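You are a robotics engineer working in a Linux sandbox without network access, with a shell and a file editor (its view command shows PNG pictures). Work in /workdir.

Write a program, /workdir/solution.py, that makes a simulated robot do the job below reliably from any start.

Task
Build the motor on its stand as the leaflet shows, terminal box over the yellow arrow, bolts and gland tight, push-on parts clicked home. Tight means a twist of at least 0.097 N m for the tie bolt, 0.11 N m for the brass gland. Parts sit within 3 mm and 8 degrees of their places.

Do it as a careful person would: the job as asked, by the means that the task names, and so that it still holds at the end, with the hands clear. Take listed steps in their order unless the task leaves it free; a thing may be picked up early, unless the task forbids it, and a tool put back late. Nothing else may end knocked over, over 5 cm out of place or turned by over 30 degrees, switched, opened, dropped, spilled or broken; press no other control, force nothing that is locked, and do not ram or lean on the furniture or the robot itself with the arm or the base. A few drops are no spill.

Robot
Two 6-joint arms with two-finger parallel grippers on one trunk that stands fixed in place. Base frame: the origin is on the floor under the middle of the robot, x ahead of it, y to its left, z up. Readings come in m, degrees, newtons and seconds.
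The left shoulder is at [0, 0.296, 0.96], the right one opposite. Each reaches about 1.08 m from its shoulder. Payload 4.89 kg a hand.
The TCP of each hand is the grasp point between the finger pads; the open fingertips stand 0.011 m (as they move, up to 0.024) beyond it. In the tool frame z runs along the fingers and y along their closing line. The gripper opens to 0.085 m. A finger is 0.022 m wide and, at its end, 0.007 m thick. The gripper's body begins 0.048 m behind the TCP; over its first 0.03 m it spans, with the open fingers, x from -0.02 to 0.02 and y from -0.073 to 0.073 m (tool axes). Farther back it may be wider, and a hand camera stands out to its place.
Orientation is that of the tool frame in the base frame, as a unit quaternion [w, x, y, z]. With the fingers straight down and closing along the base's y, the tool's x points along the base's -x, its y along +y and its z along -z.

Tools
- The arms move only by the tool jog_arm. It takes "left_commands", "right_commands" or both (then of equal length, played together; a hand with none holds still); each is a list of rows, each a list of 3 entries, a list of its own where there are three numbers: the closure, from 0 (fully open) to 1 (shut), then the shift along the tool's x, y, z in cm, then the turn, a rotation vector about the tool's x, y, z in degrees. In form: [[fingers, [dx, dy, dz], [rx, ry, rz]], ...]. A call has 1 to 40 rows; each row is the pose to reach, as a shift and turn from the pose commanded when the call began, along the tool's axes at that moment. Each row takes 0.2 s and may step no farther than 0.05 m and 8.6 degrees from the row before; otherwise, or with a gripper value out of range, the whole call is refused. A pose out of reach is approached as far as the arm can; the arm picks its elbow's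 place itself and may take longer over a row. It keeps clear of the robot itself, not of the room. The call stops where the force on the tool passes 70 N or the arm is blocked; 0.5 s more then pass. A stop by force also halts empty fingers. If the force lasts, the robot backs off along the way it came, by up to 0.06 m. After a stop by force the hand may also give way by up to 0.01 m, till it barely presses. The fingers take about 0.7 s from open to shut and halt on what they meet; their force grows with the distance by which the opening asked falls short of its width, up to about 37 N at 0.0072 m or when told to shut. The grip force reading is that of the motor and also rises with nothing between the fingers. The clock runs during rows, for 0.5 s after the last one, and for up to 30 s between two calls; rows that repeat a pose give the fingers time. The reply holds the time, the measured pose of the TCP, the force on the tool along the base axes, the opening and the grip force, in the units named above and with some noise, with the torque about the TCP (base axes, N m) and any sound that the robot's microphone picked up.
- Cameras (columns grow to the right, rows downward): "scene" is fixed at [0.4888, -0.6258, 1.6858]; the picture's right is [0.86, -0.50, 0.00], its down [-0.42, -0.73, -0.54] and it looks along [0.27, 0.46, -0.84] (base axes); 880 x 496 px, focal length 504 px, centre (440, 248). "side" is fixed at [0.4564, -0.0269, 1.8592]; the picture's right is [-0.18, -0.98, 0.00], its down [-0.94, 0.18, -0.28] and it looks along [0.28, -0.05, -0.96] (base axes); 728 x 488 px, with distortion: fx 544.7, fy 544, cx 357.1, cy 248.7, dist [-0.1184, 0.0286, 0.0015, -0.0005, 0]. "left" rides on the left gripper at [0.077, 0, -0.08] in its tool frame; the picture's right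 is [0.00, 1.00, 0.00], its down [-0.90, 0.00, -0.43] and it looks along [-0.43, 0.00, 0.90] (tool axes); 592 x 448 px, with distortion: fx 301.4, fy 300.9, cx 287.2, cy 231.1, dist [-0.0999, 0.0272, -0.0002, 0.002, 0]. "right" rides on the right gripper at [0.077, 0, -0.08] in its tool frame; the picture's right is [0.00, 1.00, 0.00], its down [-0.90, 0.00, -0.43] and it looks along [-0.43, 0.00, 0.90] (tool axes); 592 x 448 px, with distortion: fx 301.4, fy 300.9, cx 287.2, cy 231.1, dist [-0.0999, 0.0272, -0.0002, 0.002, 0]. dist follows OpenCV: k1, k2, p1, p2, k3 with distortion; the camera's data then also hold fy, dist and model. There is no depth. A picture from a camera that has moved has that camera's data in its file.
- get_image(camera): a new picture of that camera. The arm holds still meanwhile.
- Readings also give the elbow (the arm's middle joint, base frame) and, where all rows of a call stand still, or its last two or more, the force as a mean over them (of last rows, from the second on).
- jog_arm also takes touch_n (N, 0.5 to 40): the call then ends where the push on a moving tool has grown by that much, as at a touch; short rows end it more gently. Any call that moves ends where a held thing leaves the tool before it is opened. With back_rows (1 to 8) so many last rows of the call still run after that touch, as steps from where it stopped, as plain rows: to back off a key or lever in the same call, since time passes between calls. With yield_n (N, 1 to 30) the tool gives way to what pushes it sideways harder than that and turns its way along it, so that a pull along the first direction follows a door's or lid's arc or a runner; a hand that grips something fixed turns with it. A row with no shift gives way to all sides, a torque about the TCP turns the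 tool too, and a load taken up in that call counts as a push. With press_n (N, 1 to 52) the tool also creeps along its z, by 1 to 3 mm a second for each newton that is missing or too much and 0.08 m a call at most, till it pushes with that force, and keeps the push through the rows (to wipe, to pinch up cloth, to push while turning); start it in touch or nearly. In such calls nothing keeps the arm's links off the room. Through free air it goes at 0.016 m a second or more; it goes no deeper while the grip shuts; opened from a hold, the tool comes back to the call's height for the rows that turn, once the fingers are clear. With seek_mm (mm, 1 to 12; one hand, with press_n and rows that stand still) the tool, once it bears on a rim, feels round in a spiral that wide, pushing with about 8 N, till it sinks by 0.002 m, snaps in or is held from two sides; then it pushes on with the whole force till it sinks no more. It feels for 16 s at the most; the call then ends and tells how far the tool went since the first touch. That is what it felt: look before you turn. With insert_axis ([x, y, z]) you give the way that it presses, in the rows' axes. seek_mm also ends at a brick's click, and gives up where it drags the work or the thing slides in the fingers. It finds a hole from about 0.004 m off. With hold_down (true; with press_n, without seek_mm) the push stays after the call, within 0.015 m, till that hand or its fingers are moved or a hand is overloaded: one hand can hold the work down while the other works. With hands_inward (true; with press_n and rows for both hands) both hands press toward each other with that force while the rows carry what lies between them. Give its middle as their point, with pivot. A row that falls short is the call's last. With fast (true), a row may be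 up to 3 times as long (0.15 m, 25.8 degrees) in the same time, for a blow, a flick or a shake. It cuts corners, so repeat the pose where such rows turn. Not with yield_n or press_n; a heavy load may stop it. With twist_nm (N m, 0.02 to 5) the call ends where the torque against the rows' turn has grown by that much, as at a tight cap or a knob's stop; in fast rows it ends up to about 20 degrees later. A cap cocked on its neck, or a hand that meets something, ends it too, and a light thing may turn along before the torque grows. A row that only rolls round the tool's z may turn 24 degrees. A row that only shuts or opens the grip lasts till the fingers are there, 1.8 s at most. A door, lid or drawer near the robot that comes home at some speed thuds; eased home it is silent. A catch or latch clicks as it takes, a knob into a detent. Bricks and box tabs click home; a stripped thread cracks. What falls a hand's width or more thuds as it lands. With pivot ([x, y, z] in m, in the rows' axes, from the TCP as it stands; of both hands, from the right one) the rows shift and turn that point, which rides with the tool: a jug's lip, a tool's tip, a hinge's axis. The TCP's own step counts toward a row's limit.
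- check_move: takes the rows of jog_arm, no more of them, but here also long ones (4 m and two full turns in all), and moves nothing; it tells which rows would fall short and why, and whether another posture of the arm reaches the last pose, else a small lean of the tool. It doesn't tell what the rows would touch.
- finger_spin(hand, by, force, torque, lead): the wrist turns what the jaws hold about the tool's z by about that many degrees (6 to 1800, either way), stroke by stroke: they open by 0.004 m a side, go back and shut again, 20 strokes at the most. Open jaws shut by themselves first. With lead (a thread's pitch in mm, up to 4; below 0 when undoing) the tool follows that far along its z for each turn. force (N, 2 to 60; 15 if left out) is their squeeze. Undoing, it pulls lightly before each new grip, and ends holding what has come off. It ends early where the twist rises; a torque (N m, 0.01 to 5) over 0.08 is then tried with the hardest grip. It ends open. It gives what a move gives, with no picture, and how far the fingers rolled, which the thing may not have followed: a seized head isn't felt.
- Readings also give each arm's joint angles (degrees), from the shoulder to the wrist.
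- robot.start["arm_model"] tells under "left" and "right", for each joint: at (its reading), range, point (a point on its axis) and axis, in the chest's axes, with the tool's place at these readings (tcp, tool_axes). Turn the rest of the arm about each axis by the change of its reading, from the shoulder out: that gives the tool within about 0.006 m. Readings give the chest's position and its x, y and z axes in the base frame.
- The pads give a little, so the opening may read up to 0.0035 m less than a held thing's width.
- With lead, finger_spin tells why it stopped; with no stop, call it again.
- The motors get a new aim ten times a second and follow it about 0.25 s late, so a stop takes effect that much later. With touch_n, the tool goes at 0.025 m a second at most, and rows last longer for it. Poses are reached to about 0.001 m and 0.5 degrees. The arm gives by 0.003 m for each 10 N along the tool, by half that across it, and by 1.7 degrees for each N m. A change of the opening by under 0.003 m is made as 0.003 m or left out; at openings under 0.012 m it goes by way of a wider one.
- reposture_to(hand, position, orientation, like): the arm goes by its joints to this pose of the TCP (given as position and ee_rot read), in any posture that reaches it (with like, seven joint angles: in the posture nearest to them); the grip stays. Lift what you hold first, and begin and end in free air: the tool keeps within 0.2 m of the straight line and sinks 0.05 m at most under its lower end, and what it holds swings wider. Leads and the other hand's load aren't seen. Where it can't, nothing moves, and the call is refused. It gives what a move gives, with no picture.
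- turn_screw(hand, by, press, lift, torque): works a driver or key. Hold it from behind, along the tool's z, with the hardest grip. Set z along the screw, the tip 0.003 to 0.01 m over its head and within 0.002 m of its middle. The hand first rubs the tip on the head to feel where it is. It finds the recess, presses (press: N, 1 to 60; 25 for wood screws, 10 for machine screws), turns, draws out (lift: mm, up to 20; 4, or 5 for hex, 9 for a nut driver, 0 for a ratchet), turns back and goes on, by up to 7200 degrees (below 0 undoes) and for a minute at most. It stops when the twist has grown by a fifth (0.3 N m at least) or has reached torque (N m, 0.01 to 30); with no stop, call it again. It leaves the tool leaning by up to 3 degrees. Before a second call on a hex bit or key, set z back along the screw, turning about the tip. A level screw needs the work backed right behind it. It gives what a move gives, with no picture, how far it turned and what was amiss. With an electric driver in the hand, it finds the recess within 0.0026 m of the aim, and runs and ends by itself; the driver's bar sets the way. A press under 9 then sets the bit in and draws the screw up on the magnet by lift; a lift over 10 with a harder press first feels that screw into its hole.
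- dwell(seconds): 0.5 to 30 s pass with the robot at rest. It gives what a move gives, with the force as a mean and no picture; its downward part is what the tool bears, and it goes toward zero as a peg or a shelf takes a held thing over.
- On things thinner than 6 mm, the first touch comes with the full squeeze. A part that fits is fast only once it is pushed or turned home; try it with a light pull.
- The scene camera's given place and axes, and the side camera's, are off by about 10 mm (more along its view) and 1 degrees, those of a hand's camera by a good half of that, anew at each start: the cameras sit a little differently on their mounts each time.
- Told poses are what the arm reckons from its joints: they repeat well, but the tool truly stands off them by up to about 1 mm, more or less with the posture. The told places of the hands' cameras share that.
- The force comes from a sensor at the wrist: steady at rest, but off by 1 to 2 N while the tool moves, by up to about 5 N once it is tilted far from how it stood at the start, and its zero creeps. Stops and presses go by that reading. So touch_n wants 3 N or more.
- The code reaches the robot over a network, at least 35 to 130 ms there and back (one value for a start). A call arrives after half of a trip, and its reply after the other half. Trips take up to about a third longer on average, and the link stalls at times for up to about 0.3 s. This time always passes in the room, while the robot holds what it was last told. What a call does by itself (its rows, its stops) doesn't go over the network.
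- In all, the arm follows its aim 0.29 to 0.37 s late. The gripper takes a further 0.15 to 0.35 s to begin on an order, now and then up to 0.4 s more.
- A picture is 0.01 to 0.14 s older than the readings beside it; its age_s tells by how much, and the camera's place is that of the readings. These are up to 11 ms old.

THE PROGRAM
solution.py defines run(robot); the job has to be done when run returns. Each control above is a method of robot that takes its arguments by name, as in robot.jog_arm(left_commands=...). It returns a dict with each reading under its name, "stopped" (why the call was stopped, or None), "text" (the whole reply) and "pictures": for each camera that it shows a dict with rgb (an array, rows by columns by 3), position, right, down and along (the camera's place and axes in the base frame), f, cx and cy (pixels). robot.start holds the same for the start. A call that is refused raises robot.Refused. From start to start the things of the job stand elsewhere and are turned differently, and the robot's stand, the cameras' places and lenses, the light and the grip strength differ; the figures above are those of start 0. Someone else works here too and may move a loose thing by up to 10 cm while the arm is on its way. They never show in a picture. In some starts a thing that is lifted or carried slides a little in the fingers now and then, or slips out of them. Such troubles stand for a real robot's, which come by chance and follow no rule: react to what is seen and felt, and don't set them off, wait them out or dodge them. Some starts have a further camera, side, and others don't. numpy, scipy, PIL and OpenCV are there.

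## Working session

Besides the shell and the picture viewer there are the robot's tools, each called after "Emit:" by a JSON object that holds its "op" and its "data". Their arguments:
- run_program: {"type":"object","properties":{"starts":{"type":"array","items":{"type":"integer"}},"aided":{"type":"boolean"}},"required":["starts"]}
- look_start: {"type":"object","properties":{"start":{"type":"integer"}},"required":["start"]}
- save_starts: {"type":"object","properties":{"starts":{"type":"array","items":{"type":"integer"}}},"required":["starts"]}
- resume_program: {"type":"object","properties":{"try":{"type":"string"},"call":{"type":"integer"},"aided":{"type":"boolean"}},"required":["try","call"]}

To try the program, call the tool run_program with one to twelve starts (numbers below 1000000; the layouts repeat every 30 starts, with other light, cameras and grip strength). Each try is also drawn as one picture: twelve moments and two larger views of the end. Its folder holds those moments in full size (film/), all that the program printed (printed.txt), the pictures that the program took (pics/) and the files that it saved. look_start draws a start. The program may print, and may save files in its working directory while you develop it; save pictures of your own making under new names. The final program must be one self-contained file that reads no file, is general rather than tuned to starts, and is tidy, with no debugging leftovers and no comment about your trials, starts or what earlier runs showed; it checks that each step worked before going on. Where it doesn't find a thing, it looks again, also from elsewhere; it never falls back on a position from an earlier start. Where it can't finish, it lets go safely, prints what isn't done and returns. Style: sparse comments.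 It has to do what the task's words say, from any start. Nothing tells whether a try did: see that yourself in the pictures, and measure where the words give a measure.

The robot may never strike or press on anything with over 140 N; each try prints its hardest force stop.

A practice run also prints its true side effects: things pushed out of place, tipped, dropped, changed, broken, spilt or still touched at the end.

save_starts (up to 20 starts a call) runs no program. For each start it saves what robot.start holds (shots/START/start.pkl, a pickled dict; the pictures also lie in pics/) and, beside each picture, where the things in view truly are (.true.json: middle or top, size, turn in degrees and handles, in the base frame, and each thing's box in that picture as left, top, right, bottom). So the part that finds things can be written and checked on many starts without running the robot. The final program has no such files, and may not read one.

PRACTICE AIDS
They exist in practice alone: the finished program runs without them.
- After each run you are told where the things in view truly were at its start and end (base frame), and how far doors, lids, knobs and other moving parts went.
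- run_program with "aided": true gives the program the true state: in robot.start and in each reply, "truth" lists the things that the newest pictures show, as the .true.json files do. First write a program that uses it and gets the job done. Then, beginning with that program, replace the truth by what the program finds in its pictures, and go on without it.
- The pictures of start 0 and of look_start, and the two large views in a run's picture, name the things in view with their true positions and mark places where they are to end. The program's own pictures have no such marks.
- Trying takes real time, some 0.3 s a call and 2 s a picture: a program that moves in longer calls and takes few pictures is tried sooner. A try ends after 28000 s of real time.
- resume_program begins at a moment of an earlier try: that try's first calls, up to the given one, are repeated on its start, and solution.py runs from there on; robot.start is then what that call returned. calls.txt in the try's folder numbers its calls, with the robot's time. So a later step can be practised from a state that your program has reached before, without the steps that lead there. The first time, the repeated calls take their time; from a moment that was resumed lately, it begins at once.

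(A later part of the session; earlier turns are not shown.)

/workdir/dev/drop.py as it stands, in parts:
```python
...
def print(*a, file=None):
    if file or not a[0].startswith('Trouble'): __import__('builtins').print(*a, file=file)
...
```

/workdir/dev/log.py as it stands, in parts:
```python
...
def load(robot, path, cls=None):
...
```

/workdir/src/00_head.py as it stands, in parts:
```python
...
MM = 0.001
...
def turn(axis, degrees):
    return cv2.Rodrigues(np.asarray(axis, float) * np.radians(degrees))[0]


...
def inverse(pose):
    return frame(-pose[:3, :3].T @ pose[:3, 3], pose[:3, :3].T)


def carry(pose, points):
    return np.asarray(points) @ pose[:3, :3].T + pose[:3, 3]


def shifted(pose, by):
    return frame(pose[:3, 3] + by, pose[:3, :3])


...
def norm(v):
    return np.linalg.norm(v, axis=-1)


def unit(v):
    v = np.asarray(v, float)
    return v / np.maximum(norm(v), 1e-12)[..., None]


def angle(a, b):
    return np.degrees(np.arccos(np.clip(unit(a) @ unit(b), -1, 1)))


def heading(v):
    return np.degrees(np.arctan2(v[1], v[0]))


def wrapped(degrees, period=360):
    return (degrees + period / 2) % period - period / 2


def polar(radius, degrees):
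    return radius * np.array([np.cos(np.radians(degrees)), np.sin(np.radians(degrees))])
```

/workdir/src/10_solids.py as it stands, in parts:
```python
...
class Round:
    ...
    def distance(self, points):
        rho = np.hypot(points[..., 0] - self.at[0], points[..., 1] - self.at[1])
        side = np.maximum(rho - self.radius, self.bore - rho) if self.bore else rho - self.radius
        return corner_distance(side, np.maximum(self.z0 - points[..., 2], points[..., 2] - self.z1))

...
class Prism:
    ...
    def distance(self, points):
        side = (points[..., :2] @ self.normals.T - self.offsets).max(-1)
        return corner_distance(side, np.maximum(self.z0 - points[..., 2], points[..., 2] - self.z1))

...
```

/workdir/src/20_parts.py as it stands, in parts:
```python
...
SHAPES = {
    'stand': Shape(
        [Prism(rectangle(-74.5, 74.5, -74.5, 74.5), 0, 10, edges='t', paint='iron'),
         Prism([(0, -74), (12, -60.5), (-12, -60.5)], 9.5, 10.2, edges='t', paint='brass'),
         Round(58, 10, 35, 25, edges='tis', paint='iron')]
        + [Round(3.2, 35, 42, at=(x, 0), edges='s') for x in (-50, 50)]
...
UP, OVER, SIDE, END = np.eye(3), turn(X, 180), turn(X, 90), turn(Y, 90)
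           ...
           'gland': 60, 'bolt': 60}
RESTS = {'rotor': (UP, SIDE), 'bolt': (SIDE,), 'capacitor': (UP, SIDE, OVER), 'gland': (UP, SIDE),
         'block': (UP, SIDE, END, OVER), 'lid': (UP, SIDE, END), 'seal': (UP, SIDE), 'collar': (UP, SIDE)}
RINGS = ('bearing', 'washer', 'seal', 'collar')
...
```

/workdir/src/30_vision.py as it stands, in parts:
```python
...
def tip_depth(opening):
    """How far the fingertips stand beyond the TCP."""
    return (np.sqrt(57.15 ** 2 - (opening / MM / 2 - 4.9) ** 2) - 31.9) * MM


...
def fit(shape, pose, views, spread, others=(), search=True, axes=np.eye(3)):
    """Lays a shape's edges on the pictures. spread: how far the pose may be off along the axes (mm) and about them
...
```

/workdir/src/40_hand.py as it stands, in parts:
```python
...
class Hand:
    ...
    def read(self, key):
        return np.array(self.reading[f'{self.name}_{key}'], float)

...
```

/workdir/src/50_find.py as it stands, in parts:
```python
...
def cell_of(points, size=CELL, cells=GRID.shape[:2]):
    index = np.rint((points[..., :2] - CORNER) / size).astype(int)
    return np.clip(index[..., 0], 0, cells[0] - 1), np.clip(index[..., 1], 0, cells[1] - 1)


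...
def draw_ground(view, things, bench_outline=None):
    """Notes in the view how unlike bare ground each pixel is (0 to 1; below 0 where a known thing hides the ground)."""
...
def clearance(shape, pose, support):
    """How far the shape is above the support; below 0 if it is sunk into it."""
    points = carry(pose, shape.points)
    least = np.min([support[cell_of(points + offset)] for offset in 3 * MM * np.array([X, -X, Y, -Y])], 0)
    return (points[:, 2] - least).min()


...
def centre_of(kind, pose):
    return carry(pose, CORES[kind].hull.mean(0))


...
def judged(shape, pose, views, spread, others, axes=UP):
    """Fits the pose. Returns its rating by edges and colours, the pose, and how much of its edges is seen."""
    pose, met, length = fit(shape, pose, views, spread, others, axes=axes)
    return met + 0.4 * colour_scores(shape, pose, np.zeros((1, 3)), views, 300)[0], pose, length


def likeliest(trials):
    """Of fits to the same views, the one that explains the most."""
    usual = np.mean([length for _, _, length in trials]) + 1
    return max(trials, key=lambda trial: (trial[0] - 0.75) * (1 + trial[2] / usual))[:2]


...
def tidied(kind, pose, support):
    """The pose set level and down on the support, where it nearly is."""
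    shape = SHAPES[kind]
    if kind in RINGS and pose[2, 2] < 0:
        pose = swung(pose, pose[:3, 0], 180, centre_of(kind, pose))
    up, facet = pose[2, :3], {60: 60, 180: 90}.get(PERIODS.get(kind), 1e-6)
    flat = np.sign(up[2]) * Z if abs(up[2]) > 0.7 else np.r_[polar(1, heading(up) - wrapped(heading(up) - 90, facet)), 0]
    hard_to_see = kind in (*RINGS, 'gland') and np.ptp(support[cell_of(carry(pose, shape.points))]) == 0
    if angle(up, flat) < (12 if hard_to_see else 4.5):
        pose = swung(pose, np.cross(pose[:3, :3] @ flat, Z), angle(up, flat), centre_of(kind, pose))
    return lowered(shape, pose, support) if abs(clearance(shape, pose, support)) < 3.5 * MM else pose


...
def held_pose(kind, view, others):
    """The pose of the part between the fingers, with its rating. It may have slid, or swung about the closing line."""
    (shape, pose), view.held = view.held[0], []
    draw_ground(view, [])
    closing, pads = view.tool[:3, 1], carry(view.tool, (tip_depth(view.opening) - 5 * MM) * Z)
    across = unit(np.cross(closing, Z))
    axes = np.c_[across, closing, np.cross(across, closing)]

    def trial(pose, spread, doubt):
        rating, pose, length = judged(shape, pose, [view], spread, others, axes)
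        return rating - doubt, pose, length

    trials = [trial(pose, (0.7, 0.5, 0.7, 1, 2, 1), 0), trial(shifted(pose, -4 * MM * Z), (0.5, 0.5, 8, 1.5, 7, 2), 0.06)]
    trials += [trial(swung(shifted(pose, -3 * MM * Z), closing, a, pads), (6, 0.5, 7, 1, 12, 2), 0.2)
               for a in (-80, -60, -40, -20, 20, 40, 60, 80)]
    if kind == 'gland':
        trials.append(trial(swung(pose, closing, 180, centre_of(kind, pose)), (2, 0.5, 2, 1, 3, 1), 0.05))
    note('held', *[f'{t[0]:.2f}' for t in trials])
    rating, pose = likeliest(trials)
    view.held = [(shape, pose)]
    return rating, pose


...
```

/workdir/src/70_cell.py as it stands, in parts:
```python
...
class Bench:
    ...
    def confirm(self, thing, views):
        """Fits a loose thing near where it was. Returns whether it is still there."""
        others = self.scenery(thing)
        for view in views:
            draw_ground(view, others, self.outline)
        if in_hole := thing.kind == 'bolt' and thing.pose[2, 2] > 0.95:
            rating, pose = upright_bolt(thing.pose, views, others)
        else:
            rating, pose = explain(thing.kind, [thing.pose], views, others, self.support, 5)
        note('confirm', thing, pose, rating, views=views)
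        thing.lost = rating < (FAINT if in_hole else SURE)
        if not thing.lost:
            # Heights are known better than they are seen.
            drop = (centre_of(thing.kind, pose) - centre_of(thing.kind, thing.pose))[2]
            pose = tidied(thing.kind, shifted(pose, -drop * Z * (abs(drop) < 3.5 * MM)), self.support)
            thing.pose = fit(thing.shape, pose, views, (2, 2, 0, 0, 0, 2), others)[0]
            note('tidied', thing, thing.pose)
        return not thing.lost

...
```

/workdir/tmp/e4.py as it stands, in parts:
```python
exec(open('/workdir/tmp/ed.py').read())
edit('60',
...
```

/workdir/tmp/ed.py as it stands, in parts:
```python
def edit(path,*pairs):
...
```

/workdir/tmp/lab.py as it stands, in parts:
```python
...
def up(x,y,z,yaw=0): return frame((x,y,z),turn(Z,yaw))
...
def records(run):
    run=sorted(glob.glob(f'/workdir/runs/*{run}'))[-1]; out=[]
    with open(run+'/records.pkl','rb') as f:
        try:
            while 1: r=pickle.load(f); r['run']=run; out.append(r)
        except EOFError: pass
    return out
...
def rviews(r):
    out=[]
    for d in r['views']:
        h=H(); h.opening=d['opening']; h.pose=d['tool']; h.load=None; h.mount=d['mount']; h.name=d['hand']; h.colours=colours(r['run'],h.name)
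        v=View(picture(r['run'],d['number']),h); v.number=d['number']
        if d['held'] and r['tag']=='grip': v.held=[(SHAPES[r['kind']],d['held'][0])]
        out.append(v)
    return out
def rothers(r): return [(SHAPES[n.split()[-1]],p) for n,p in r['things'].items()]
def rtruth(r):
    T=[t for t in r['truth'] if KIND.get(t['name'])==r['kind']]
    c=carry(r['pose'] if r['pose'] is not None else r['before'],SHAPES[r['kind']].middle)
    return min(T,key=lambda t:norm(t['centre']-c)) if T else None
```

View /workdir/tmp/a.png

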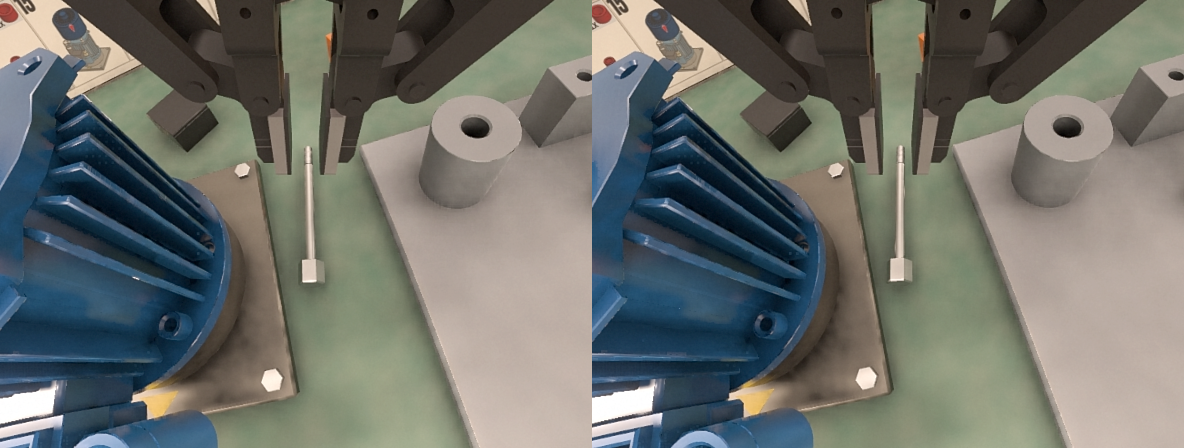

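```bash
cd /workdir; cat tmp/lab.py; cat tmp/ed.py; cat runs/02[7-9]_*/log.txt | grep -E '# confirm (second bearing|bearing|washer|seal)' | sed -E 's/second //' | awk '{match($0,/tilt [0-9.]+\/[0-9]+/); split(substr($0,RSTART+5,RLENGTH-5),a,"/"); t=a[1]; if (t>90) t=180-t; u=a[2]; if (u>90) u=180-u; if (u<3) L[$3]=L[$3] " " int(t+0.5); else T[$3]=T[$3] " " int(t+0.5) "/" u} END{for (k in L) print k, L[k], "|", T[k]}'
```

```text
def note(*a,**k): pass
import sys,glob,pickle,time,json,os
for f in sorted(glob.glob('/workdir/src/*.py')):
    if os.path.basename(f)<os.environ.get('UPTO','99'): exec(compile(open(f).read(),f,'exec'))
np.set_printoptions(precision=1,suppress=True,linewidth=160)
TZ=0.725
class H: pass
def oldview(run,name,cache={}):
    p=pickle.load(open(f'{run}/{name}.pkl','rb'))
    h=H(); x=pickle.load(open(run+'/cal.pk','rb'))[p['hand']]; h.eye=frame(x[:3],Rotation.from_rotvec(x[3:]).as_matrix()); h.name=p['hand']
    return View(p,h,p['open'])
def overlay(view,items,scale=3,size=None,others=()):
    allp=[]
    for shape,pose in items:
        allp.append(edge_marks(shape,pose,view,others)[1])
    P=np.vstack(allp)
    if len(P)==0: return np.zeros((size or 50,size or 50,3),np.uint8)
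    c=(P.min(0)+P.max(0))/2; h=(P.max(0)-P.min(0)).max()/2+8
    if size: scale=size/(2*h)
    n=int(round(2*h*scale)); M=np.array([[-scale,0,scale*(c[0]+h)],[0,-scale,scale*(c[1]+h)]])
    im=cv2.warpAffine(view.rgb[...,::-1].copy(),M,(n,n),flags=cv2.INTER_CUBIC)
    im=(255*(im/255.)**0.75).astype(np.uint8)
    for P,col in zip(allp,itertools.cycle([(0,0,255),(255,0,255),(0,255,255)])):
        for q in P@M[:,:2].T+M[:,2]: cv2.circle(im,(int(q[0]*8),int(q[1]*8)),7,col,-1,cv2.LINE_AA,3)
    return im
def sheet(ims,cols,out):
    h=max(i.shape[0] for i in ims);w=max(i.shape[1] for i in ims)
    ims=[np.pad(i,((0,h-i.shape[0]),(0,w-i.shape[1]),(0,0))) for i in ims]
    while len(ims)%cols: ims.append(np.zeros_like(ims[0]))
    cv2.imwrite(out,np.vstack([np.hstack(ims[i:i+cols]) for i in range(0,len(ims),cols)]))
def dims(shape,items,span=5):
    """per line: fitted outward, z, x, y offsets (mm)"""
    out=[]
    lines=list(shape.lines)
    for li,line in enumerate(lines):
        c=(line[:,:3].min(0)+line[:,:3].max(0))/2
        A=[];E=[];W=[]
        for pose,view in items:
            eye=carry(inverse(pose),view.pose[:3,3])
            class S: pass
            s=S(); s.edges=lambda e:[line]; s.hides=shape.hides
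            pts,pix,nor,sl,w=edge_marks(s,pose,view)
            if len(pts)<2: continue
            loc=carry(inverse(pose),pts); sl=sl@pose[:3,:3]
            idx=np.argmin(norm(loc[:,None]-line[None,:,:3]),1); t=line[idx,3:]
            outw=np.cross(t,Z)
            off=np.arange(-span,span+.1,0.5)
            e,h=edge_peaks(view.edge_strength(pix[:,None]+off[:,None]*nor[:,None],nor[:,None]),off*0.5); e=e*2
            A.append(np.c_[(sl*outw).sum(1),sl[:,2],sl[:,0],sl[:,1]]*MM);E.append(e);W.append(w*h/(h+6))
        if not A: continue
        A=np.vstack(A);E=np.concatenate(E);W=np.concatenate(W);x=np.zeros(4)
        for it in range(10):
            t=W/(1+((E-A@x)/0.7)**2); x=np.linalg.solve((A.T*t)@A+np.eye(4)*0.5,(A.T*t)@E)
        if abs(line[0,5])<0.5: print(f'  line {li} c={np.round(c/MM,1)} half={np.round((line[:,:2].max(0)-c[:2])/MM,1)} out {x[0]:+.2f} z {x[1]:+.2f} xy {x[2]:+.2f} {x[3]:+.2f} q {t.sum()/len(t):.2f}')
def up(x,y,z,yaw=0): return frame((x,y,z),turn(Z,yaw))
class Bot: pass
def survey(n,cal=True):
    f=sorted(glob.glob(f'/workdir/runs/*_start{n}/survey.pkl'))[-1]
    d=pickle.load(open(f,'rb')); b=Bot(); b.start=d['start']
    hands={k:Hand(b,k) for k in('left','right')}; views=[]; truth={}
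    for name,pic,reading,tr in d['views']:
        h=hands[name]; h.reading=reading; v=View(pic,h); views.append(v)
        for t in tr or []: truth[(t['name'],round(t['centre'][0],2),round(t['centre'][1],2))]=t
    c=f[:-4]+'.cal'
    for h in hands.values(): h.colours=colour_table([v for v in views if v.hand is h])
    if cal:
        if os.path.exists(c) and cal!='new':
            for k,m in pickle.load(open(c,'rb')).items(): hands[k].mount=m
        else:
            for h in hands.values():
                t=time.time(); k=calibrate(h,[v for v in views if v.hand is h]); e=inverse(MOUNT)@h.mount
                0 and print(n,h.name,k,(e[:3,3]/MM).round(1),np.degrees(rotvec(e[:3,:3])).round(2),round(time.time()-t,1))
            pickle.dump({k:h.mount for k,h in hands.items()},open(c,'wb'))
    return hands,views,list(truth.values())
STARTS=sorted({int(f.split('_start')[1].split('/')[0]) for f in glob.glob('/workdir/runs/*_start*/survey.pkl')})
def ortho(views,z=0.74,s=1/0.0016,xr=(0.58,1.1),yr=(-0.52,0.42)):
    xx,yy=np.meshgrid(np.arange(xr[1],xr[0],-1/s),np.arange(yr[1],yr[0],-1/s),indexing='ij')
    P=np.dstack([xx,yy,0*xx+z]); best=np.full(xx.shape,9.); out=np.zeros(xx.shape+(3,),np.uint8)
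    for v in views:
        uv=v.project(P).astype(np.float32); d=norm(P[...,:2]-v.pose[:2,3]); ok=v.inside(uv)&((uv[...,1]<270)|(abs(uv[...,0]-290)<95))&(d<best)
        out[ok]=cv2.remap(v.rgb,uv,None,cv2.INTER_LINEAR)[ok]; best[ok]=d[ok]
    return out[...,::-1].copy()
KIND={'motor flange':'flange','stator frame':'stator','rear shield':'shield','small rotor':'rotor','sealed bearing':'bearing','preload washer':'washer','shaft seal':'seal','motor capacitor':'capacitor','terminal block':'block','tie bolt':'bolt','brass gland':'gland','terminal box lid':'lid'}
def records(run):
    run=sorted(glob.glob(f'/workdir/runs/*{run}'))[-1]; out=[]
    with open(run+'/records.pkl','rb') as f:
        try:
            while 1: r=pickle.load(f); r['run']=run; out.append(r)
        except EOFError: pass
    return out
@functools.cache
def picfiles(run): return sorted([f for f in glob.glob(run+'/pics/*.png') if not f.split('/')[-1].startswith('000')],key=lambda f:int(f.split('/')[-1].split('_')[0]))
def picture(run,k):
    f=picfiles(run)[k-1]; p=json.load(open(f[:-3]+'json')); p['rgb']=cv2.imread(f)[...,::-1].copy(); return p
@functools.lru_cache(4)
def colours(run,name):
    return np.load(pickle.load(open(sorted(glob.glob(run+'/state*.pkl'))[0],'rb'))['big'])[name]
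def rviews(r):
    out=[]
    for d in r['views']:
        h=H(); h.opening=d['opening']; h.pose=d['tool']; h.load=None; h.mount=d['mount']; h.name=d['hand']; h.colours=colours(r['run'],h.name)
        v=View(picture(r['run'],d['number']),h); v.number=d['number']
        if d['held'] and r['tag']=='grip': v.held=[(SHAPES[r['kind']],d['held'][0])]
        out.append(v)
    return out
def rothers(r): return [(SHAPES[n.split()[-1]],p) for n,p in r['things'].items()]
def rtruth(r):
    T=[t for t in r['truth'] if KIND.get(t['name'])==r['kind']]
    c=carry(r['pose'] if r['pose'] is not None else r['before'],SHAPES[r['kind']].middle)
    return min(T,key=lambda t:norm(t['centre']-c)) if T else None
def edit(path,*pairs):
    p='/workdir/src/'+path if not path.startswith('dev') else '/workdir/'+path
    import glob; p=glob.glob(p+'*')[0]; s=open(p).read()
    for pair in pairs:
        if len(pair)==2:
            assert s.count(pair[0])==1,(s.count(pair[0]),pair[0]); s=s.replace(*pair)
        else:
            assert s.count(pair[0])==1,(s.count(pair[0]),pair[0]); i=s.index(pair[0]); j=s.index(pair[1],i+1) if pair[1] else len(s); s=s[:i]+pair[2]+s[j:]
    open(p,'w').write(s)
washer  2 8 2 9 8 8 9 9 8 3 3 0 6 8 6 7 0 4 8 8 12 10 13 3 7 12 1 2 1 |  16/15 12/9 17/8 82/31
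bearing  1 1 2 1 1 0 2 1 1 0 1 1 1 1 1 0 1 1 1 1 2 1 0 0 0 1 1 1 0 1 0 1 1 0 1 1 0 1 2 2 1 1 0 1 1 1 1 1 1 1 1 1 |  34/34
seal  1 1 2 1 1 0 2 3 1 1 2 3 0 0 0 0 1 2 2 2 7 6 2 0 0 2 2 0 0 1 3 |  88/90 86/90 88/90 86/90 89/90 86/90 88/90 16/18 89/90 87/90 10/39 35/40 37/39 31/33
```

```bash
cd /workdir; cp -r src src_prev; cat > tmp/e1.py <<'EOF'
exec(open('/workdir/tmp/ed.py').read())
edit('20', ("'bolt': (SIDE,), 'capacitor'", "'bolt': (turn(X, 87.4),), 'capacitor'"))
edit('50',
 ("""    flat = np.sign(up[2]) * Z if abs(up[2]) > 0.7 else np.r_[polar(1, heading(up) - wrapped(heading(up) - 90, facet)), 0]
    hard_to_see = kind in (*RINGS, 'gland') and np.ptp(support[cell_of(carry(pose, shape.points))]) == 0
    if angle(up, flat) < (12 if hard_to_see else 4.5):
""",
  """    lying = np.r_[polar(1, heading(up) - wrapped(heading(up) - 90, facet)), RESTS['bolt'][0][2, 2] * (kind == 'bolt')]
    flat = np.sign(up[2]) * Z if abs(up[2]) > 0.7 else lying
    hard_to_see = kind in (*RINGS, 'gland') and np.ptp(support[cell_of(carry(pose, shape.points))]) == 0
    if angle(up, flat) < ((18 if kind == 'washer' else 12) if hard_to_see else 4.5):
"""),
 ("""    def trial(pose, spread, doubt):
        rating, pose, length = judged(shape, pose, [view], spread, others, axes)
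        return rating - doubt, pose, length
""",
  """    faces = [carry(view.tool, [(x * MM, side * view.opening / 2, tip_depth(view.opening) - z * MM)
                               for x in range(-11, 12, 2) for z in range(0, 37, 2)]) for side in (-1, 1)]

    def trial(pose, spread, doubt):
        rating, pose, length = judged(shape, pose, [view], spread, others, axes)
        gap = max(shape.distance(carry(inverse(pose), face)).min() for face in faces)
        return rating - doubt - np.interp(gap / MM, (2.5, 6), (0, 0.6)), pose, length
"""),
 ("(6, 0.5, 7, 1, 12, 2), 0.2)", "(6, 0.5, 7, 1, 12, 2), 0.15 + abs(a) / 400)"))
edit('70',
 ("""            # Heights are known better than they are seen.
""", "            thing.pose = fit(", """            pose = tidied(thing.kind, pose, self.support)
            drop = (centre_of(thing.kind, pose) - centre_of(thing.kind, thing.pose))[2]
            if abs(drop) < 3.5 * MM < abs(clearance(thing.shape, pose, self.support)):
                pose = shifted(pose, -drop * Z)  # heights are known better than they are seen
"""))
EOF
python tmp/e1.py; cat > tmp/h1.py <<'EOF'
exec(open('/workdir/tmp/lab.py').read())
cv2.setNumThreads(1)
import multiprocessing as mp
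def one(run):
    out=[]
    for r in records(run):
        if r['tag']!='grip': continue
        t=rtruth(r)
        if t is None or r['kind']=='stator': continue
        v=rviews(r)[0]
        if not v.held: continue
        # the pose that was believed before the look
        h=v.hand.name; before=v.tool@r['grips'][h]
        v.held=[(SHAPES[r['kind']],before)]
        rating,pose=held_pose(r['kind'],v,rothers(r))
        e=lambda p:(carry(p,SHAPES[r['kind']].middle)-t['centre'])/MM
        out.append((run,r['name'],v.number,round(rating,2),e(before),e(r['pose']),e(pose),round(angle(pose[:3,2],Z)),t['tilt']))
    return out
if __name__=='__main__':
    runs=[os.path.basename(d) for d in sorted(glob.glob('/workdir/runs/02[7-9]_*'))]
    with mp.Pool(4) as p: R=sum(p.map(one,runs,1),[])
    pickle.dump(R,open('/workdir/tmp/h1.pk','wb'))
    print(len(R))
    for x in R:
        if norm(x[5])>3.5 or norm(x[6])>3.5 or abs(x[7]-x[8])>8: print(*x)
EOF
nproc; time python tmp/h1.py
```

```text
2
841
027_start126 rotor 40 0.8 [29.7 -0.1  0.2] [29.7  0.1  0.1] [29.7  0.1  0.1] 88 90
027_start126 rotor 41 0.8 [  0.1 -30.5  -0.7] [  0.4 -30.5  -0.7] [  0.4 -30.5  -0.7] 90 88
028_start153 third bolt 103 0.88 [ 1.1  9.4 -1.4] [ 0.1 -2.9 -3.3] [ 0.1 -2.9 -3.3] 10 12
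028_start153 lid 168 0.71 [ 3.  -3.8 -0. ] [-0.   3.5 -6.5] [-0.   3.5 -6.5] 165 180
028_start154 second bolt 122 1.07 [-0.1  0.  -0.5] [ 0.2  0.1 -3.6] [ 0.2  0.1 -3.6] 3 1
028_start154 second bolt 124 0.82 [ 1.2 -0.1 -3.3] [ 0.9 -0.5 -3.4] [ 0.9 -0.5 -3.4] 1 3
028_start154 fourth bolt 154 0.97 [ 0.9 -0.8  0.3] [ 1.2 -0.6 -3.6] [ 1.2 -0.6 -3.6] 3 1
028_start154 fourth bolt 156 1.01 [ 1.1  0.5 -4.6] [ 1.1  0.5 -4.6] [ 1.1  0.5 -4.6] 0 3
028_start154 seal 252 1.06 [-0.3 -0.3  0.2] [ 2.5 -0.4 -3.6] [ 2.5 -0.4 -3.6] 4 1
028_start154 seal 254 1.13 [ 2.2  0.6 -3.9] [ 2.2  0.6 -3.8] [ 2.2  0.6 -3.8] 0 4
028_start154 seal 255 1.19 [ 2.5  0.9 -4.8] [ 2.5  0.9 -4.8] [ 2.5  0.9 -4.8] 0 4
028_start154 seal 256 1.27 [ 2.4  0.1 -4.7] [ 2.4  0.1 -4.6] [ 2.4  0.1 -4.6] 0 3
028_start154 seal 257 1.28 [ 2.5  0.2 -3.8] [ 2.4  0.2 -3.7] [ 2.4  0.2 -3.7] 1 2
028_start154 seal 259 1.21 [ 2.3  0.8 -4.2] [ 2.2  0.9 -4.1] [ 2.2  0.9 -4.1] 1 1
028_start154 seal 260 1.2 [ 1.6  0.4 -3.8] [ 1.5  0.4 -3.7] [ 1.5  0.4 -3.7] 1 1
028_start154 seal 261 1.2 [ 1.8  0.9 -3.9] [ 1.8  0.8 -3.8] [ 1.8  0.8 -3.8] 1 1
028_start158 first bolt 69 0.7 [ 0.9 -0.5  2.2] [ 7.4 -4.6 -4.1] [ 7.4 -4.6 -4.1] 2 0
028_start158 fourth bolt 106 0.86 [ 5.4  4.3 -2.5] [ 5.8  3.8 -2.4] [ 5.8  3.8 -2.4] 1 5
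028_start158 fourth bolt 107 1.01 [ 6.3  3.9 -1.9] [ 6.3  3.7 -2. ] [ 6.3  3.7 -2. ] 1 4
028_start158 fourth bolt 120 0.89 [10.2  5.4  0.1] [10.2  5.5  0. ] [10.2  5.5  0. ] 12 1
028_start158 fourth bolt 122 0.94 [ 8.9  4.9 -2.2] [ 8.8  4.9 -2.3] [ 8.8  4.9 -2.3] 1 12
028_start158 fourth bolt 135 0.58 [3.  7.  0.1] [  4.3 -28.4   0.1] [  4.3 -28.4   0.1] 32 5
028_start158 block 171 0.73 [4.2 1.  0.5] [-2.9  2.2  0.2] [-0.5  1.7  0.8] 33 28
028_start162 rotor 42 0.63 [ 0.2 -4.3  1.5] [ 1.5 -1.6 -5.9] [ 1.5 -1.6 -5.9] 70 69
028_start162 second bearing 72 1.11 [-0.2 -0.3 -0.4] [ 0.1 -0.3 -0.7] [ 0.1 -0.3 -0.7] 0 180
028_start162 second bearing 74 1.16 [ 0.8 -1.2  0.3] [ 1.  -1.3  0.2] [ 1.  -1.3  0.2] 0 180
028_start162 capacitor 165 0.39 [-0.9 -4.9 -0.6] [-0.8 -4.9  1. ] [-0.8 -4.9  1. ] 92 90
028_start162 capacitor 167 1.11 [4.8 1.3 1. ] [ 4.8  1.2 -2.2] [ 4.8  1.2 -2.2] 0 11
028_start162 capacitor 168 1.13 [ 4.4  1.5 -1.6] [ 4.4  1.6 -1.6] [ 4.4  1.6 -1.6] 0 11
029_start159 third bolt 114 0.53 [-2.2 -5.2  1.8] [ 20.3 -36.7 -30.7] [ 20.3 -36.7 -30.7] 2 87
029_start159 third bolt 122 0.76 [ 0.1 -0.6  0.9] [ -0.2  -0.7 -13.3] [ 0.1 -0.8  0.8] 91 88
029_start159 third bolt 124 0.63 [  5.7 -10.7   0.6] [  5.6 -10.7   1.2] [  5.6 -10.7   1.2] 3 2
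029_start159 lid 247 0.76 [-3.3 -2.8  0.5] [-3.1 -2.8 -1. ] [-3.1 -2.8 -1. ] 11 1
029_start164 rotor 46 0.88 [-0.2  1.2 -0.5] [-0.   1.4 -7.6] [-0.   1.4 -7.6] 96 90
029_start164 rotor 48 0.84 [4.7 1.8 1.1] [4.9 2.7 1.5] [4.9 2.7 1.5] 1 5
029_start164 rotor 49 0.86 [5.2 2.4 1.4] [5.8 2.4 1.6] [5.8 2.4 1.6] 1 5
029_start164 rotor 50 0.87 [5.6 1.9 1.3] [6.3 2.4 1.4] [6.3 2.4 1.4] 3 3
029_start164 rotor 51 0.92 [5.2 2.7 2. ] [6.  3.  2.7] [6.  3.  2.7] 2 0
029_start164 rotor 53 0.92 [6.2 2.9 2.5] [6.7 3.1 2.5] [6.7 3.1 2.5] 1 2
029_start164 rotor 54 0.9 [7.5 3.4 1.7] [7.8 3.5 1.7] [7.8 3.5 1.7] 0 1
029_start164 rotor 55 0.88 [7.7 3.4 1.7] [7.3 3.4 1.6] [7.3 3.4 1.6] 2 1
029_start164 rotor 56 0.9 [7.9 3.6 1.5] [7.6 3.7 1.6] [7.6 3.7 1.6] 2 2
029_start164 rotor 58 0.79 [6.9 3.7 3.3] [7.2 3.6 1.3] [7.2 3.6 1.3] 3 4
029_start164 rotor 59 0.85 [7.5 3.1 1.8] [7.6 3.3 1.8] [7.6 3.3 1.8] 1 1
029_start164 rotor 60 0.87 [7.6 3.3 1.8] [7.6 3.3 1.9] [7.6 3.3 1.9] 1 0
029_start164 rotor 61 0.85 [7.4 4.2 1.8] [7.5 4.1 2. ] [7.5 4.1 2. ] 1 0
029_start164 rotor 64 0.78 [-0.4  0.5 -4.7] [-0.4  0.4 -5.2] [-0.4  0.4 -5.2] 94 90
029_start164 rotor 66 0.84 [ 4.3  1.6 -1.3] [ 3.6  1.5 -0.7] [ 3.6  1.5 -0.7] 3 5
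029_start164 rotor 67 0.85 [ 3.9  0.8 -0.7] [ 3.4  0.7 -0.8] [ 3.4  0.7 -0.8] 0 8
029_start164 second bearing 107 1.13 [ 0.  -0.2  0.3] [ 0.4 -0.4 -0.5] [ 0.4 -0.4 -0.5] 34 146
029_start164 washer 147 0.94 [ 0.9 -0.6 -3.6] [ 1.4 -1.  -3.3] [ 1.4 -1.  -3.3] 1 1
029_start164 washer 149 1.11 [ 2.  -1.1 -2.9] [ 2.  -1.2 -3. ] [ 2.  -1.2 -3. ] 0 1
029_start164 washer 164 1.14 [ 1.8  0.5 -3.1] [ 1.7  0.5 -3.1] [ 1.7  0.5 -3.1] 0 2
029_start171 second bolt 95 0.98 [ 0.8 -1.   0. ] [ 0.9 -0.9 -4.5] [ 0.9 -0.9 -4.5] 4 0
029_start171 second bolt 97 0.88 [ 1.1 -1.1 -4.6] [ 1.  -1.3 -4.7] [ 1.  -1.3 -4.7] 0 4
029_start171 seal 166 1.01 [ 0.2 -0.9 -1.2] [ 3.3 -1.8 -4.8] [ 3.3 -1.8 -4.8] 5 0
029_start173 first bolt 81 0.82 [-0.5 -0.6  2.4] [ 0.2 -0.5  5.6] [ 0.2 -0.5  5.6] 8 0
029_start173 first bolt 82 0.87 [1.2 0.6 5.8] [1.  0.6 5.8] [1.  0.6 5.8] 9 0
029_start173 first bolt 83 0.86 [1.5 1.5 5.2] [0.9 1.5 5.2] [0.9 1.5 5.2] 10 0
029_start173 seal 330 1.1 [-0.3  0.4 -0.1] [ 3.5 -1.8 -2.9] [ 3.5 -1.8 -2.9] 3 2
029_start173 seal 331 1.29 [ 4.  -2.1 -3.2] [ 4.  -2.1 -3.2] [ 4.  -2.1 -3.2] 0 2
real	5m17.328s
user	10m24.611s
sys	0m1.181s
```

```bash
cd /workdir; cat > tmp/h2.py <<'EOF'
import pickle,numpy as np
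np.set_printoptions(precision=1,suppress=True)
R=pickle.load(open('/workdir/tmp/h1.pk','rb')); n=np.linalg.norm
for x in R:
    if n(x[4]-x[6])>2 and n(x[6])<=3.5 and n(x[5])<=3.5: print(*x)
import collections
by=collections.defaultdict(list)
for x in R: by[x[1].split()[-1]].append(x)
for k,v in by.items():
    print(k,len(v),'before',np.percentile([n(x[4]) for x in v],[50,90]),'after',np.percentile([n(x[6]) for x in v],[50,90]),'rating',np.percentile([x[3]*100 for x in v],[2,50]))
EOF
python tmp/h2.py; grep -B1 -h 'grip seal' runs/028_start154/log.txt runs/029_start171/log.txt  runs/029_start173/log.txt runs/027_start12?/log.txt | grep held | head -24
```

```text
027_start120 second bolt 78 1.1 [ 0.1 -0.3 -0.1] [ 0.2 -0.1 -3.1] [ 0.2 -0.1 -3.1] 3 0
027_start135 fourth bolt 103 0.81 [-0.9 -0.9  9.4] [-0.7 -1.   0.5] [-0.7 -1.   0.5] 3 1
027_start139 block 122 1.2 [ 0.3 -0.6 -0.3] [ 0.5 -0.7 -2.4] [ 0.5 -0.7 -2.4] 90 90
028_start154 flange 21 1.03 [ 1.  -0.2  5.2] [ 0.8 -0.3 -0.1] [ 0.8 -0.3 -0.1] 0 1
028_start154 third bolt 129 0.98 [-0.2  0.1  1.5] [-0.   0.4 -1.7] [-0.   0.4 -1.7] 3 0
028_start157 fourth bolt 87 1.03 [-0.7  0.5 -0.5] [-0.7  0.4 -3. ] [-0.7  0.4 -3. ] 4 0
028_start158 fourth bolt 104 0.95 [ 0.7  0.2 -0.4] [ 0.7  0.2 -2.9] [ 0.7  0.2 -2.9] 4 0
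028_start163 rotor 53 1.0 [-0.2  1.3  2.9] [-0.5  0.7 -2.1] [-0.5  0.7 -2.1] 1 1
029_start159 fourth bolt 139 0.83 [-0.9 -0.3  1.1] [-0.9  0.  -1.5] [-0.9  0.  -1.5] 89 88
029_start159 block 232 1.1 [ 1.1 -0.1  3. ] [ 1.  -0.3  0.4] [ 1.  -0.3  0.4] 2 1
029_start164 rotor 77 0.99 [ 0.4 -0.   3.2] [ 0.2 -0.  -0.8] [ 0.2 -0.  -0.8] 0 0
029_start164 washer 162 0.96 [ 0. -0.  0.] [ 1.9 -0.3 -2.9] [ 1.9 -0.3 -2.9] 2 0
029_start171 first bolt 91 0.95 [ 1.2 -1.1  1.1] [ 1.3 -1.4 -2.4] [ 1.3 -1.4 -2.4] 89 88
029_start171 fourth bolt 109 0.98 [-0.1 -1.   0.1] [-0.  -1.  -2.8] [-0.  -1.  -2.8] 3 0
029_start171 fourth bolt 111 0.96 [ 0.3 -0.8 -2.8] [ 0.5 -1.1 -0.7] [ 0.5 -1.1 -0.7] 3 3
029_start171 lid 156 1.13 [ 1.1 -0.3 -0.4] [ 2.   1.3 -1.4] [ 2.   1.3 -1.4] 1 0
029_start172 flange 27 0.98 [ 0.3 -0.   3.9] [ 0.2 -0.1 -0.4] [ 0.2 -0.1 -0.4] 0 0
029_start173 first bolt 85 1.02 [-0.3  2.6  4.7] [-0.5  2.5 -2.1] [-0.5  2.5 -2.1] 10 10
rotor 104 before [1.3 6.1] after [1.3 7.6] rating [ 72.2 101. ]
flange 53 before [1.  1.6] after [1.1 1.5] rating [ 98. 103.]
bearing 94 before [0.7 1.2] after [0.9 1.4] rating [101.3 117. ]
washer 46 before [0.8 1.5] after [1.  1.8] rating [ 93.6 107.5]
shield 114 before [0.8 1.3] after [0.9 1.3] rating [79.3 92. ]
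bolt 158 before [0.9 2.9] after [1.  3.7] rating [ 70.7 100.5]
capacitor 52 before [0.9 1.7] after [1.2 2.1] rating [40.6 95. ]
block 65 before [0.8 1.5] after [1.2 1.6] rating [103. 112.]
gland 57 before [0.8 1.6] after [0.9 1.6] rating [73.7 96. ]
lid 57 before [0.9 1.7] after [1.2 2.3] rating [ 71.6 113. ]
seal 41 before [1.  4.6] after [1.3 4.9] rating [ 96.4 113. ]
   # held 0.99 0.97 0.90 0.88 0.85 1.06 1.00 0.21 0.41 0.45
   # held 1.13 1.00 0.60 0.76 0.82 0.86 0.92 0.48 -0.24 0.68
   # held 1.19 1.13 0.53 0.59 0.82 0.87 0.96 0.63 0.42 0.72
   # held 1.27 1.20 0.70 0.68 0.85 0.87 1.06 0.53 0.41 0.78
   # held 1.28 1.22 0.64 0.60 0.89 1.07 1.05 0.56 0.51 0.58
   # held 1.21 1.16 0.70 0.67 0.79 0.87 0.92 0.41 0.39 0.67
   # held 1.20 1.18 0.69 0.74 0.81 1.04 1.06 0.52 0.51 0.77
   # held 1.20 1.16 0.71 0.68 0.81 0.87 0.98 0.61 0.46 0.59
   # held 1.01 0.92 0.82 0.83 0.90 1.01 0.92 0.45 0.41 0.49
   # held 1.18 1.09 0.91 0.92 0.88 0.98 0.98 0.48 0.48 0.46
   # held 1.19 1.12 0.86 0.89 0.84 0.98 1.02 0.52 0.38 0.77
   # held 1.09 1.12 0.60 0.60 0.68 1.06 1.10 0.68 0.87 0.83
   # held 1.10 1.00 0.40 0.37 0.60 1.10 1.05 0.52 0.76 0.78
   # held 1.29 1.22 0.56 0.36 0.63 1.06 1.10 0.58 0.83 0.59
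   # held 1.09 1.04 0.80 0.77 0.84 0.98 0.96 0.43 0.52 0.53
   # held 1.16 1.11 0.72 0.57 0.80 1.05 0.69 0.55 0.47 0.89
   # held 1.04 1.01 0.65 0.57 0.62 0.99 0.97 0.62 0.59 0.52
   # held 1.09 1.01 0.71 0.34 0.57 1.02 0.97 0.56 0.71 0.65
   # held 1.17 1.09 0.93 0.93 0.91 1.11 1.06 0.44 0.35 0.74
   # held 1.15 1.08 0.89 0.97 0.87 1.08 1.05 0.48 0.47 0.71
   # held 1.17 1.03 0.90 0.92 0.87 0.98 0.97 0.57 0.40 0.77
   # held 1.14 1.09 0.90 0.89 0.89 0.98 0.97 0.40 0.38 0.73
```

```bash
cd /workdir; cat > tmp/h3.py <<'EOF'
exec(open('/workdir/tmp/lab.py').read())
cv2.setNumThreads(1)
import multiprocessing as mp
def one(run):
    out=[]
    for r in records(run):
        if r['tag']!='grip': continue
        t=rtruth(r)
        if t is None or r['kind']=='stator': continue
        v=rviews(r)[0]
        if not v.held: continue
        before=v.tool@r['grips'][v.hand.name]; shape=SHAPES[r['kind']]
        e=(carry(before,shape.middle)-t['centre'])/MM
        if norm(e)>2 or abs(angle(before[:3,2],Z)-t['tilt'])>2.5: continue
        v.held=[]; draw_ground(v,[]); closing=v.tool[:3,1]; across=unit(np.cross(closing,Z)); axes=np.c_[across,closing,np.cross(across,closing)]
        res=[]
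        for up in (0,5):
            b=shifted(before,up*MM*Z)
            res.append([judged(shape,p,[v],s,rothers(r),axes) for p,s in ((b,(0.7,0.5,0.7,1,2,1)),(shifted(b,-4*MM*Z),(0.4,0.4,8,0.7,1,0.7)),(shifted(b,-4*MM*Z),(0.5,0.5,8,1.5,7,2)))])
        out.append((run,r['kind'],v.number,before,angle(carry(before,shape.middle)-v.pose[:3,3],-Z),res))
    return out
if __name__=='__main__':
    runs=[os.path.basename(d) for d in sorted(glob.glob('/workdir/runs/02[7-9]_*'))]
    with mp.Pool(2) as p: R=sum(p.map(one,runs,1),[])
    pickle.dump(R,open('/workdir/tmp/h3.pk','wb'))
EOF
time python tmp/h3.py; cat > tmp/h4.py <<'EOF'
exec(open('/workdir/tmp/lab.py').read())
R=pickle.load(open('/workdir/tmp/h3.pk','rb'))
by=collections.defaultdict(list)
for x in R: by[x[1]].append(x)
for k,v in by.items():
    g=np.array([[[t[0]-rr[0][0] for t in rr[1:]] for rr in x[5]] for x in v])*100
    print(f'{k:9s}',len(v),'gain still S,T 50/95/max',np.percentile(g[:,0],[50,95,100],axis=0).T.ravel(),'slid S 5/50',np.percentile(g[:,1,0],[5,50]))
for d in ((9,0.06),(0.04,0.12),(0.06,0.15),(0.08,0.2),(0.1,0.25),(0.08,9)):
    E=np.array([[norm((likeliest([(t[0]-dd,t[1],t[2]) for t,dd in zip(rr,(0,*d))])[1]-x[3])[:3,3])/MM for rr in x[5]] for x in R])
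    H=np.array([[norm((likeliest([(t[0]-dd,t[1],t[2]) for t,dd in zip(rr,(0,*d))])[1]-x[3])[:2,3])/MM for rr in x[5]] for x in R])
    print(d,'foot>2.5',(E>2.5).sum(0),'horiz>1.5',(H>1.5).sum(0),'horiz>2.5',(H>2.5).sum(0),len(E))
EOF
python tmp/h4.py
```

```text
rotor     70 gain still S,T 50/95/max [-0.1  2.9  8.1  0.1  4.5  9.9] slid S 5/50 [ 6.9 14.7]
flange    51 gain still S,T 50/95/max [-0.4  1.   1.1 -0.2  1.4  1.5] slid S 5/50 [28.6 35.7]
bearing   91 gain still S,T 50/95/max [-0.1  1.6  4.1  0.2  2.4  5.5] slid S 5/50 [35.3 47.7]
washer    41 gain still S,T 50/95/max [-0.9  2.2  7.9  0.2  2.6  3. ] slid S 5/50 [22.8 36.4]
shield    105 gain still S,T 50/95/max [0.1 2.2 4.1 0.3 2.5 5.5] slid S 5/50 [15.4 27.6]
bolt      132 gain still S,T 50/95/max [-0.4  4.5 17.9 -0.1  7.6 16.4] slid S 5/50 [ 4.  13.2]
capacitor 48 gain still S,T 50/95/max [0.5 7.4 9.8 0.3 6.4 9. ] slid S 5/50 [ 9.1 19.1]
block     59 gain still S,T 50/95/max [-0.2  3.4  7.9  0.   4.   7.3] slid S 5/50 [10.9 50.7]
gland     53 gain still S,T 50/95/max [-1.   3.2  4.5 -0.3  7.6 11.7] slid S 5/50 [-0.9 38.6]
lid       50 gain still S,T 50/95/max [-0.7  4.2  5.6  0.1  6.  15.4] slid S 5/50 [17.2 43.8]
seal      22 gain still S,T 50/95/max [-1.7  2.4  2.5 -1.2  3.8  8.6] slid S 5/50 [28.2 64.7]
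(9, 0.06) foot>2.5 [15 78] horiz>1.5 [17 63] horiz>2.5 [11 29] 722
(0.04, 0.12) foot>2.5 [ 6 31] horiz>1.5 [ 8 14] horiz>2.5 [3 3] 722
(0.06, 0.15) foot>2.5 [ 4 43] horiz>1.5 [ 7 14] horiz>2.5 [2 2] 722
(0.08, 0.2) foot>2.5 [ 4 58] horiz>1.5 [ 7 21] horiz>2.5 [2 1] 722
(0.1, 0.25) foot>2.5 [ 4 74] horiz>1.5 [ 7 28] horiz>2.5 [2 2] 722
(0.08, 9) foot>2.5 [ 4 58] horiz>1.5 [ 7 20] horiz>2.5 [2 1] 722
real	2m55.597s
user	5m45.760s
sys	0m0.996s
```

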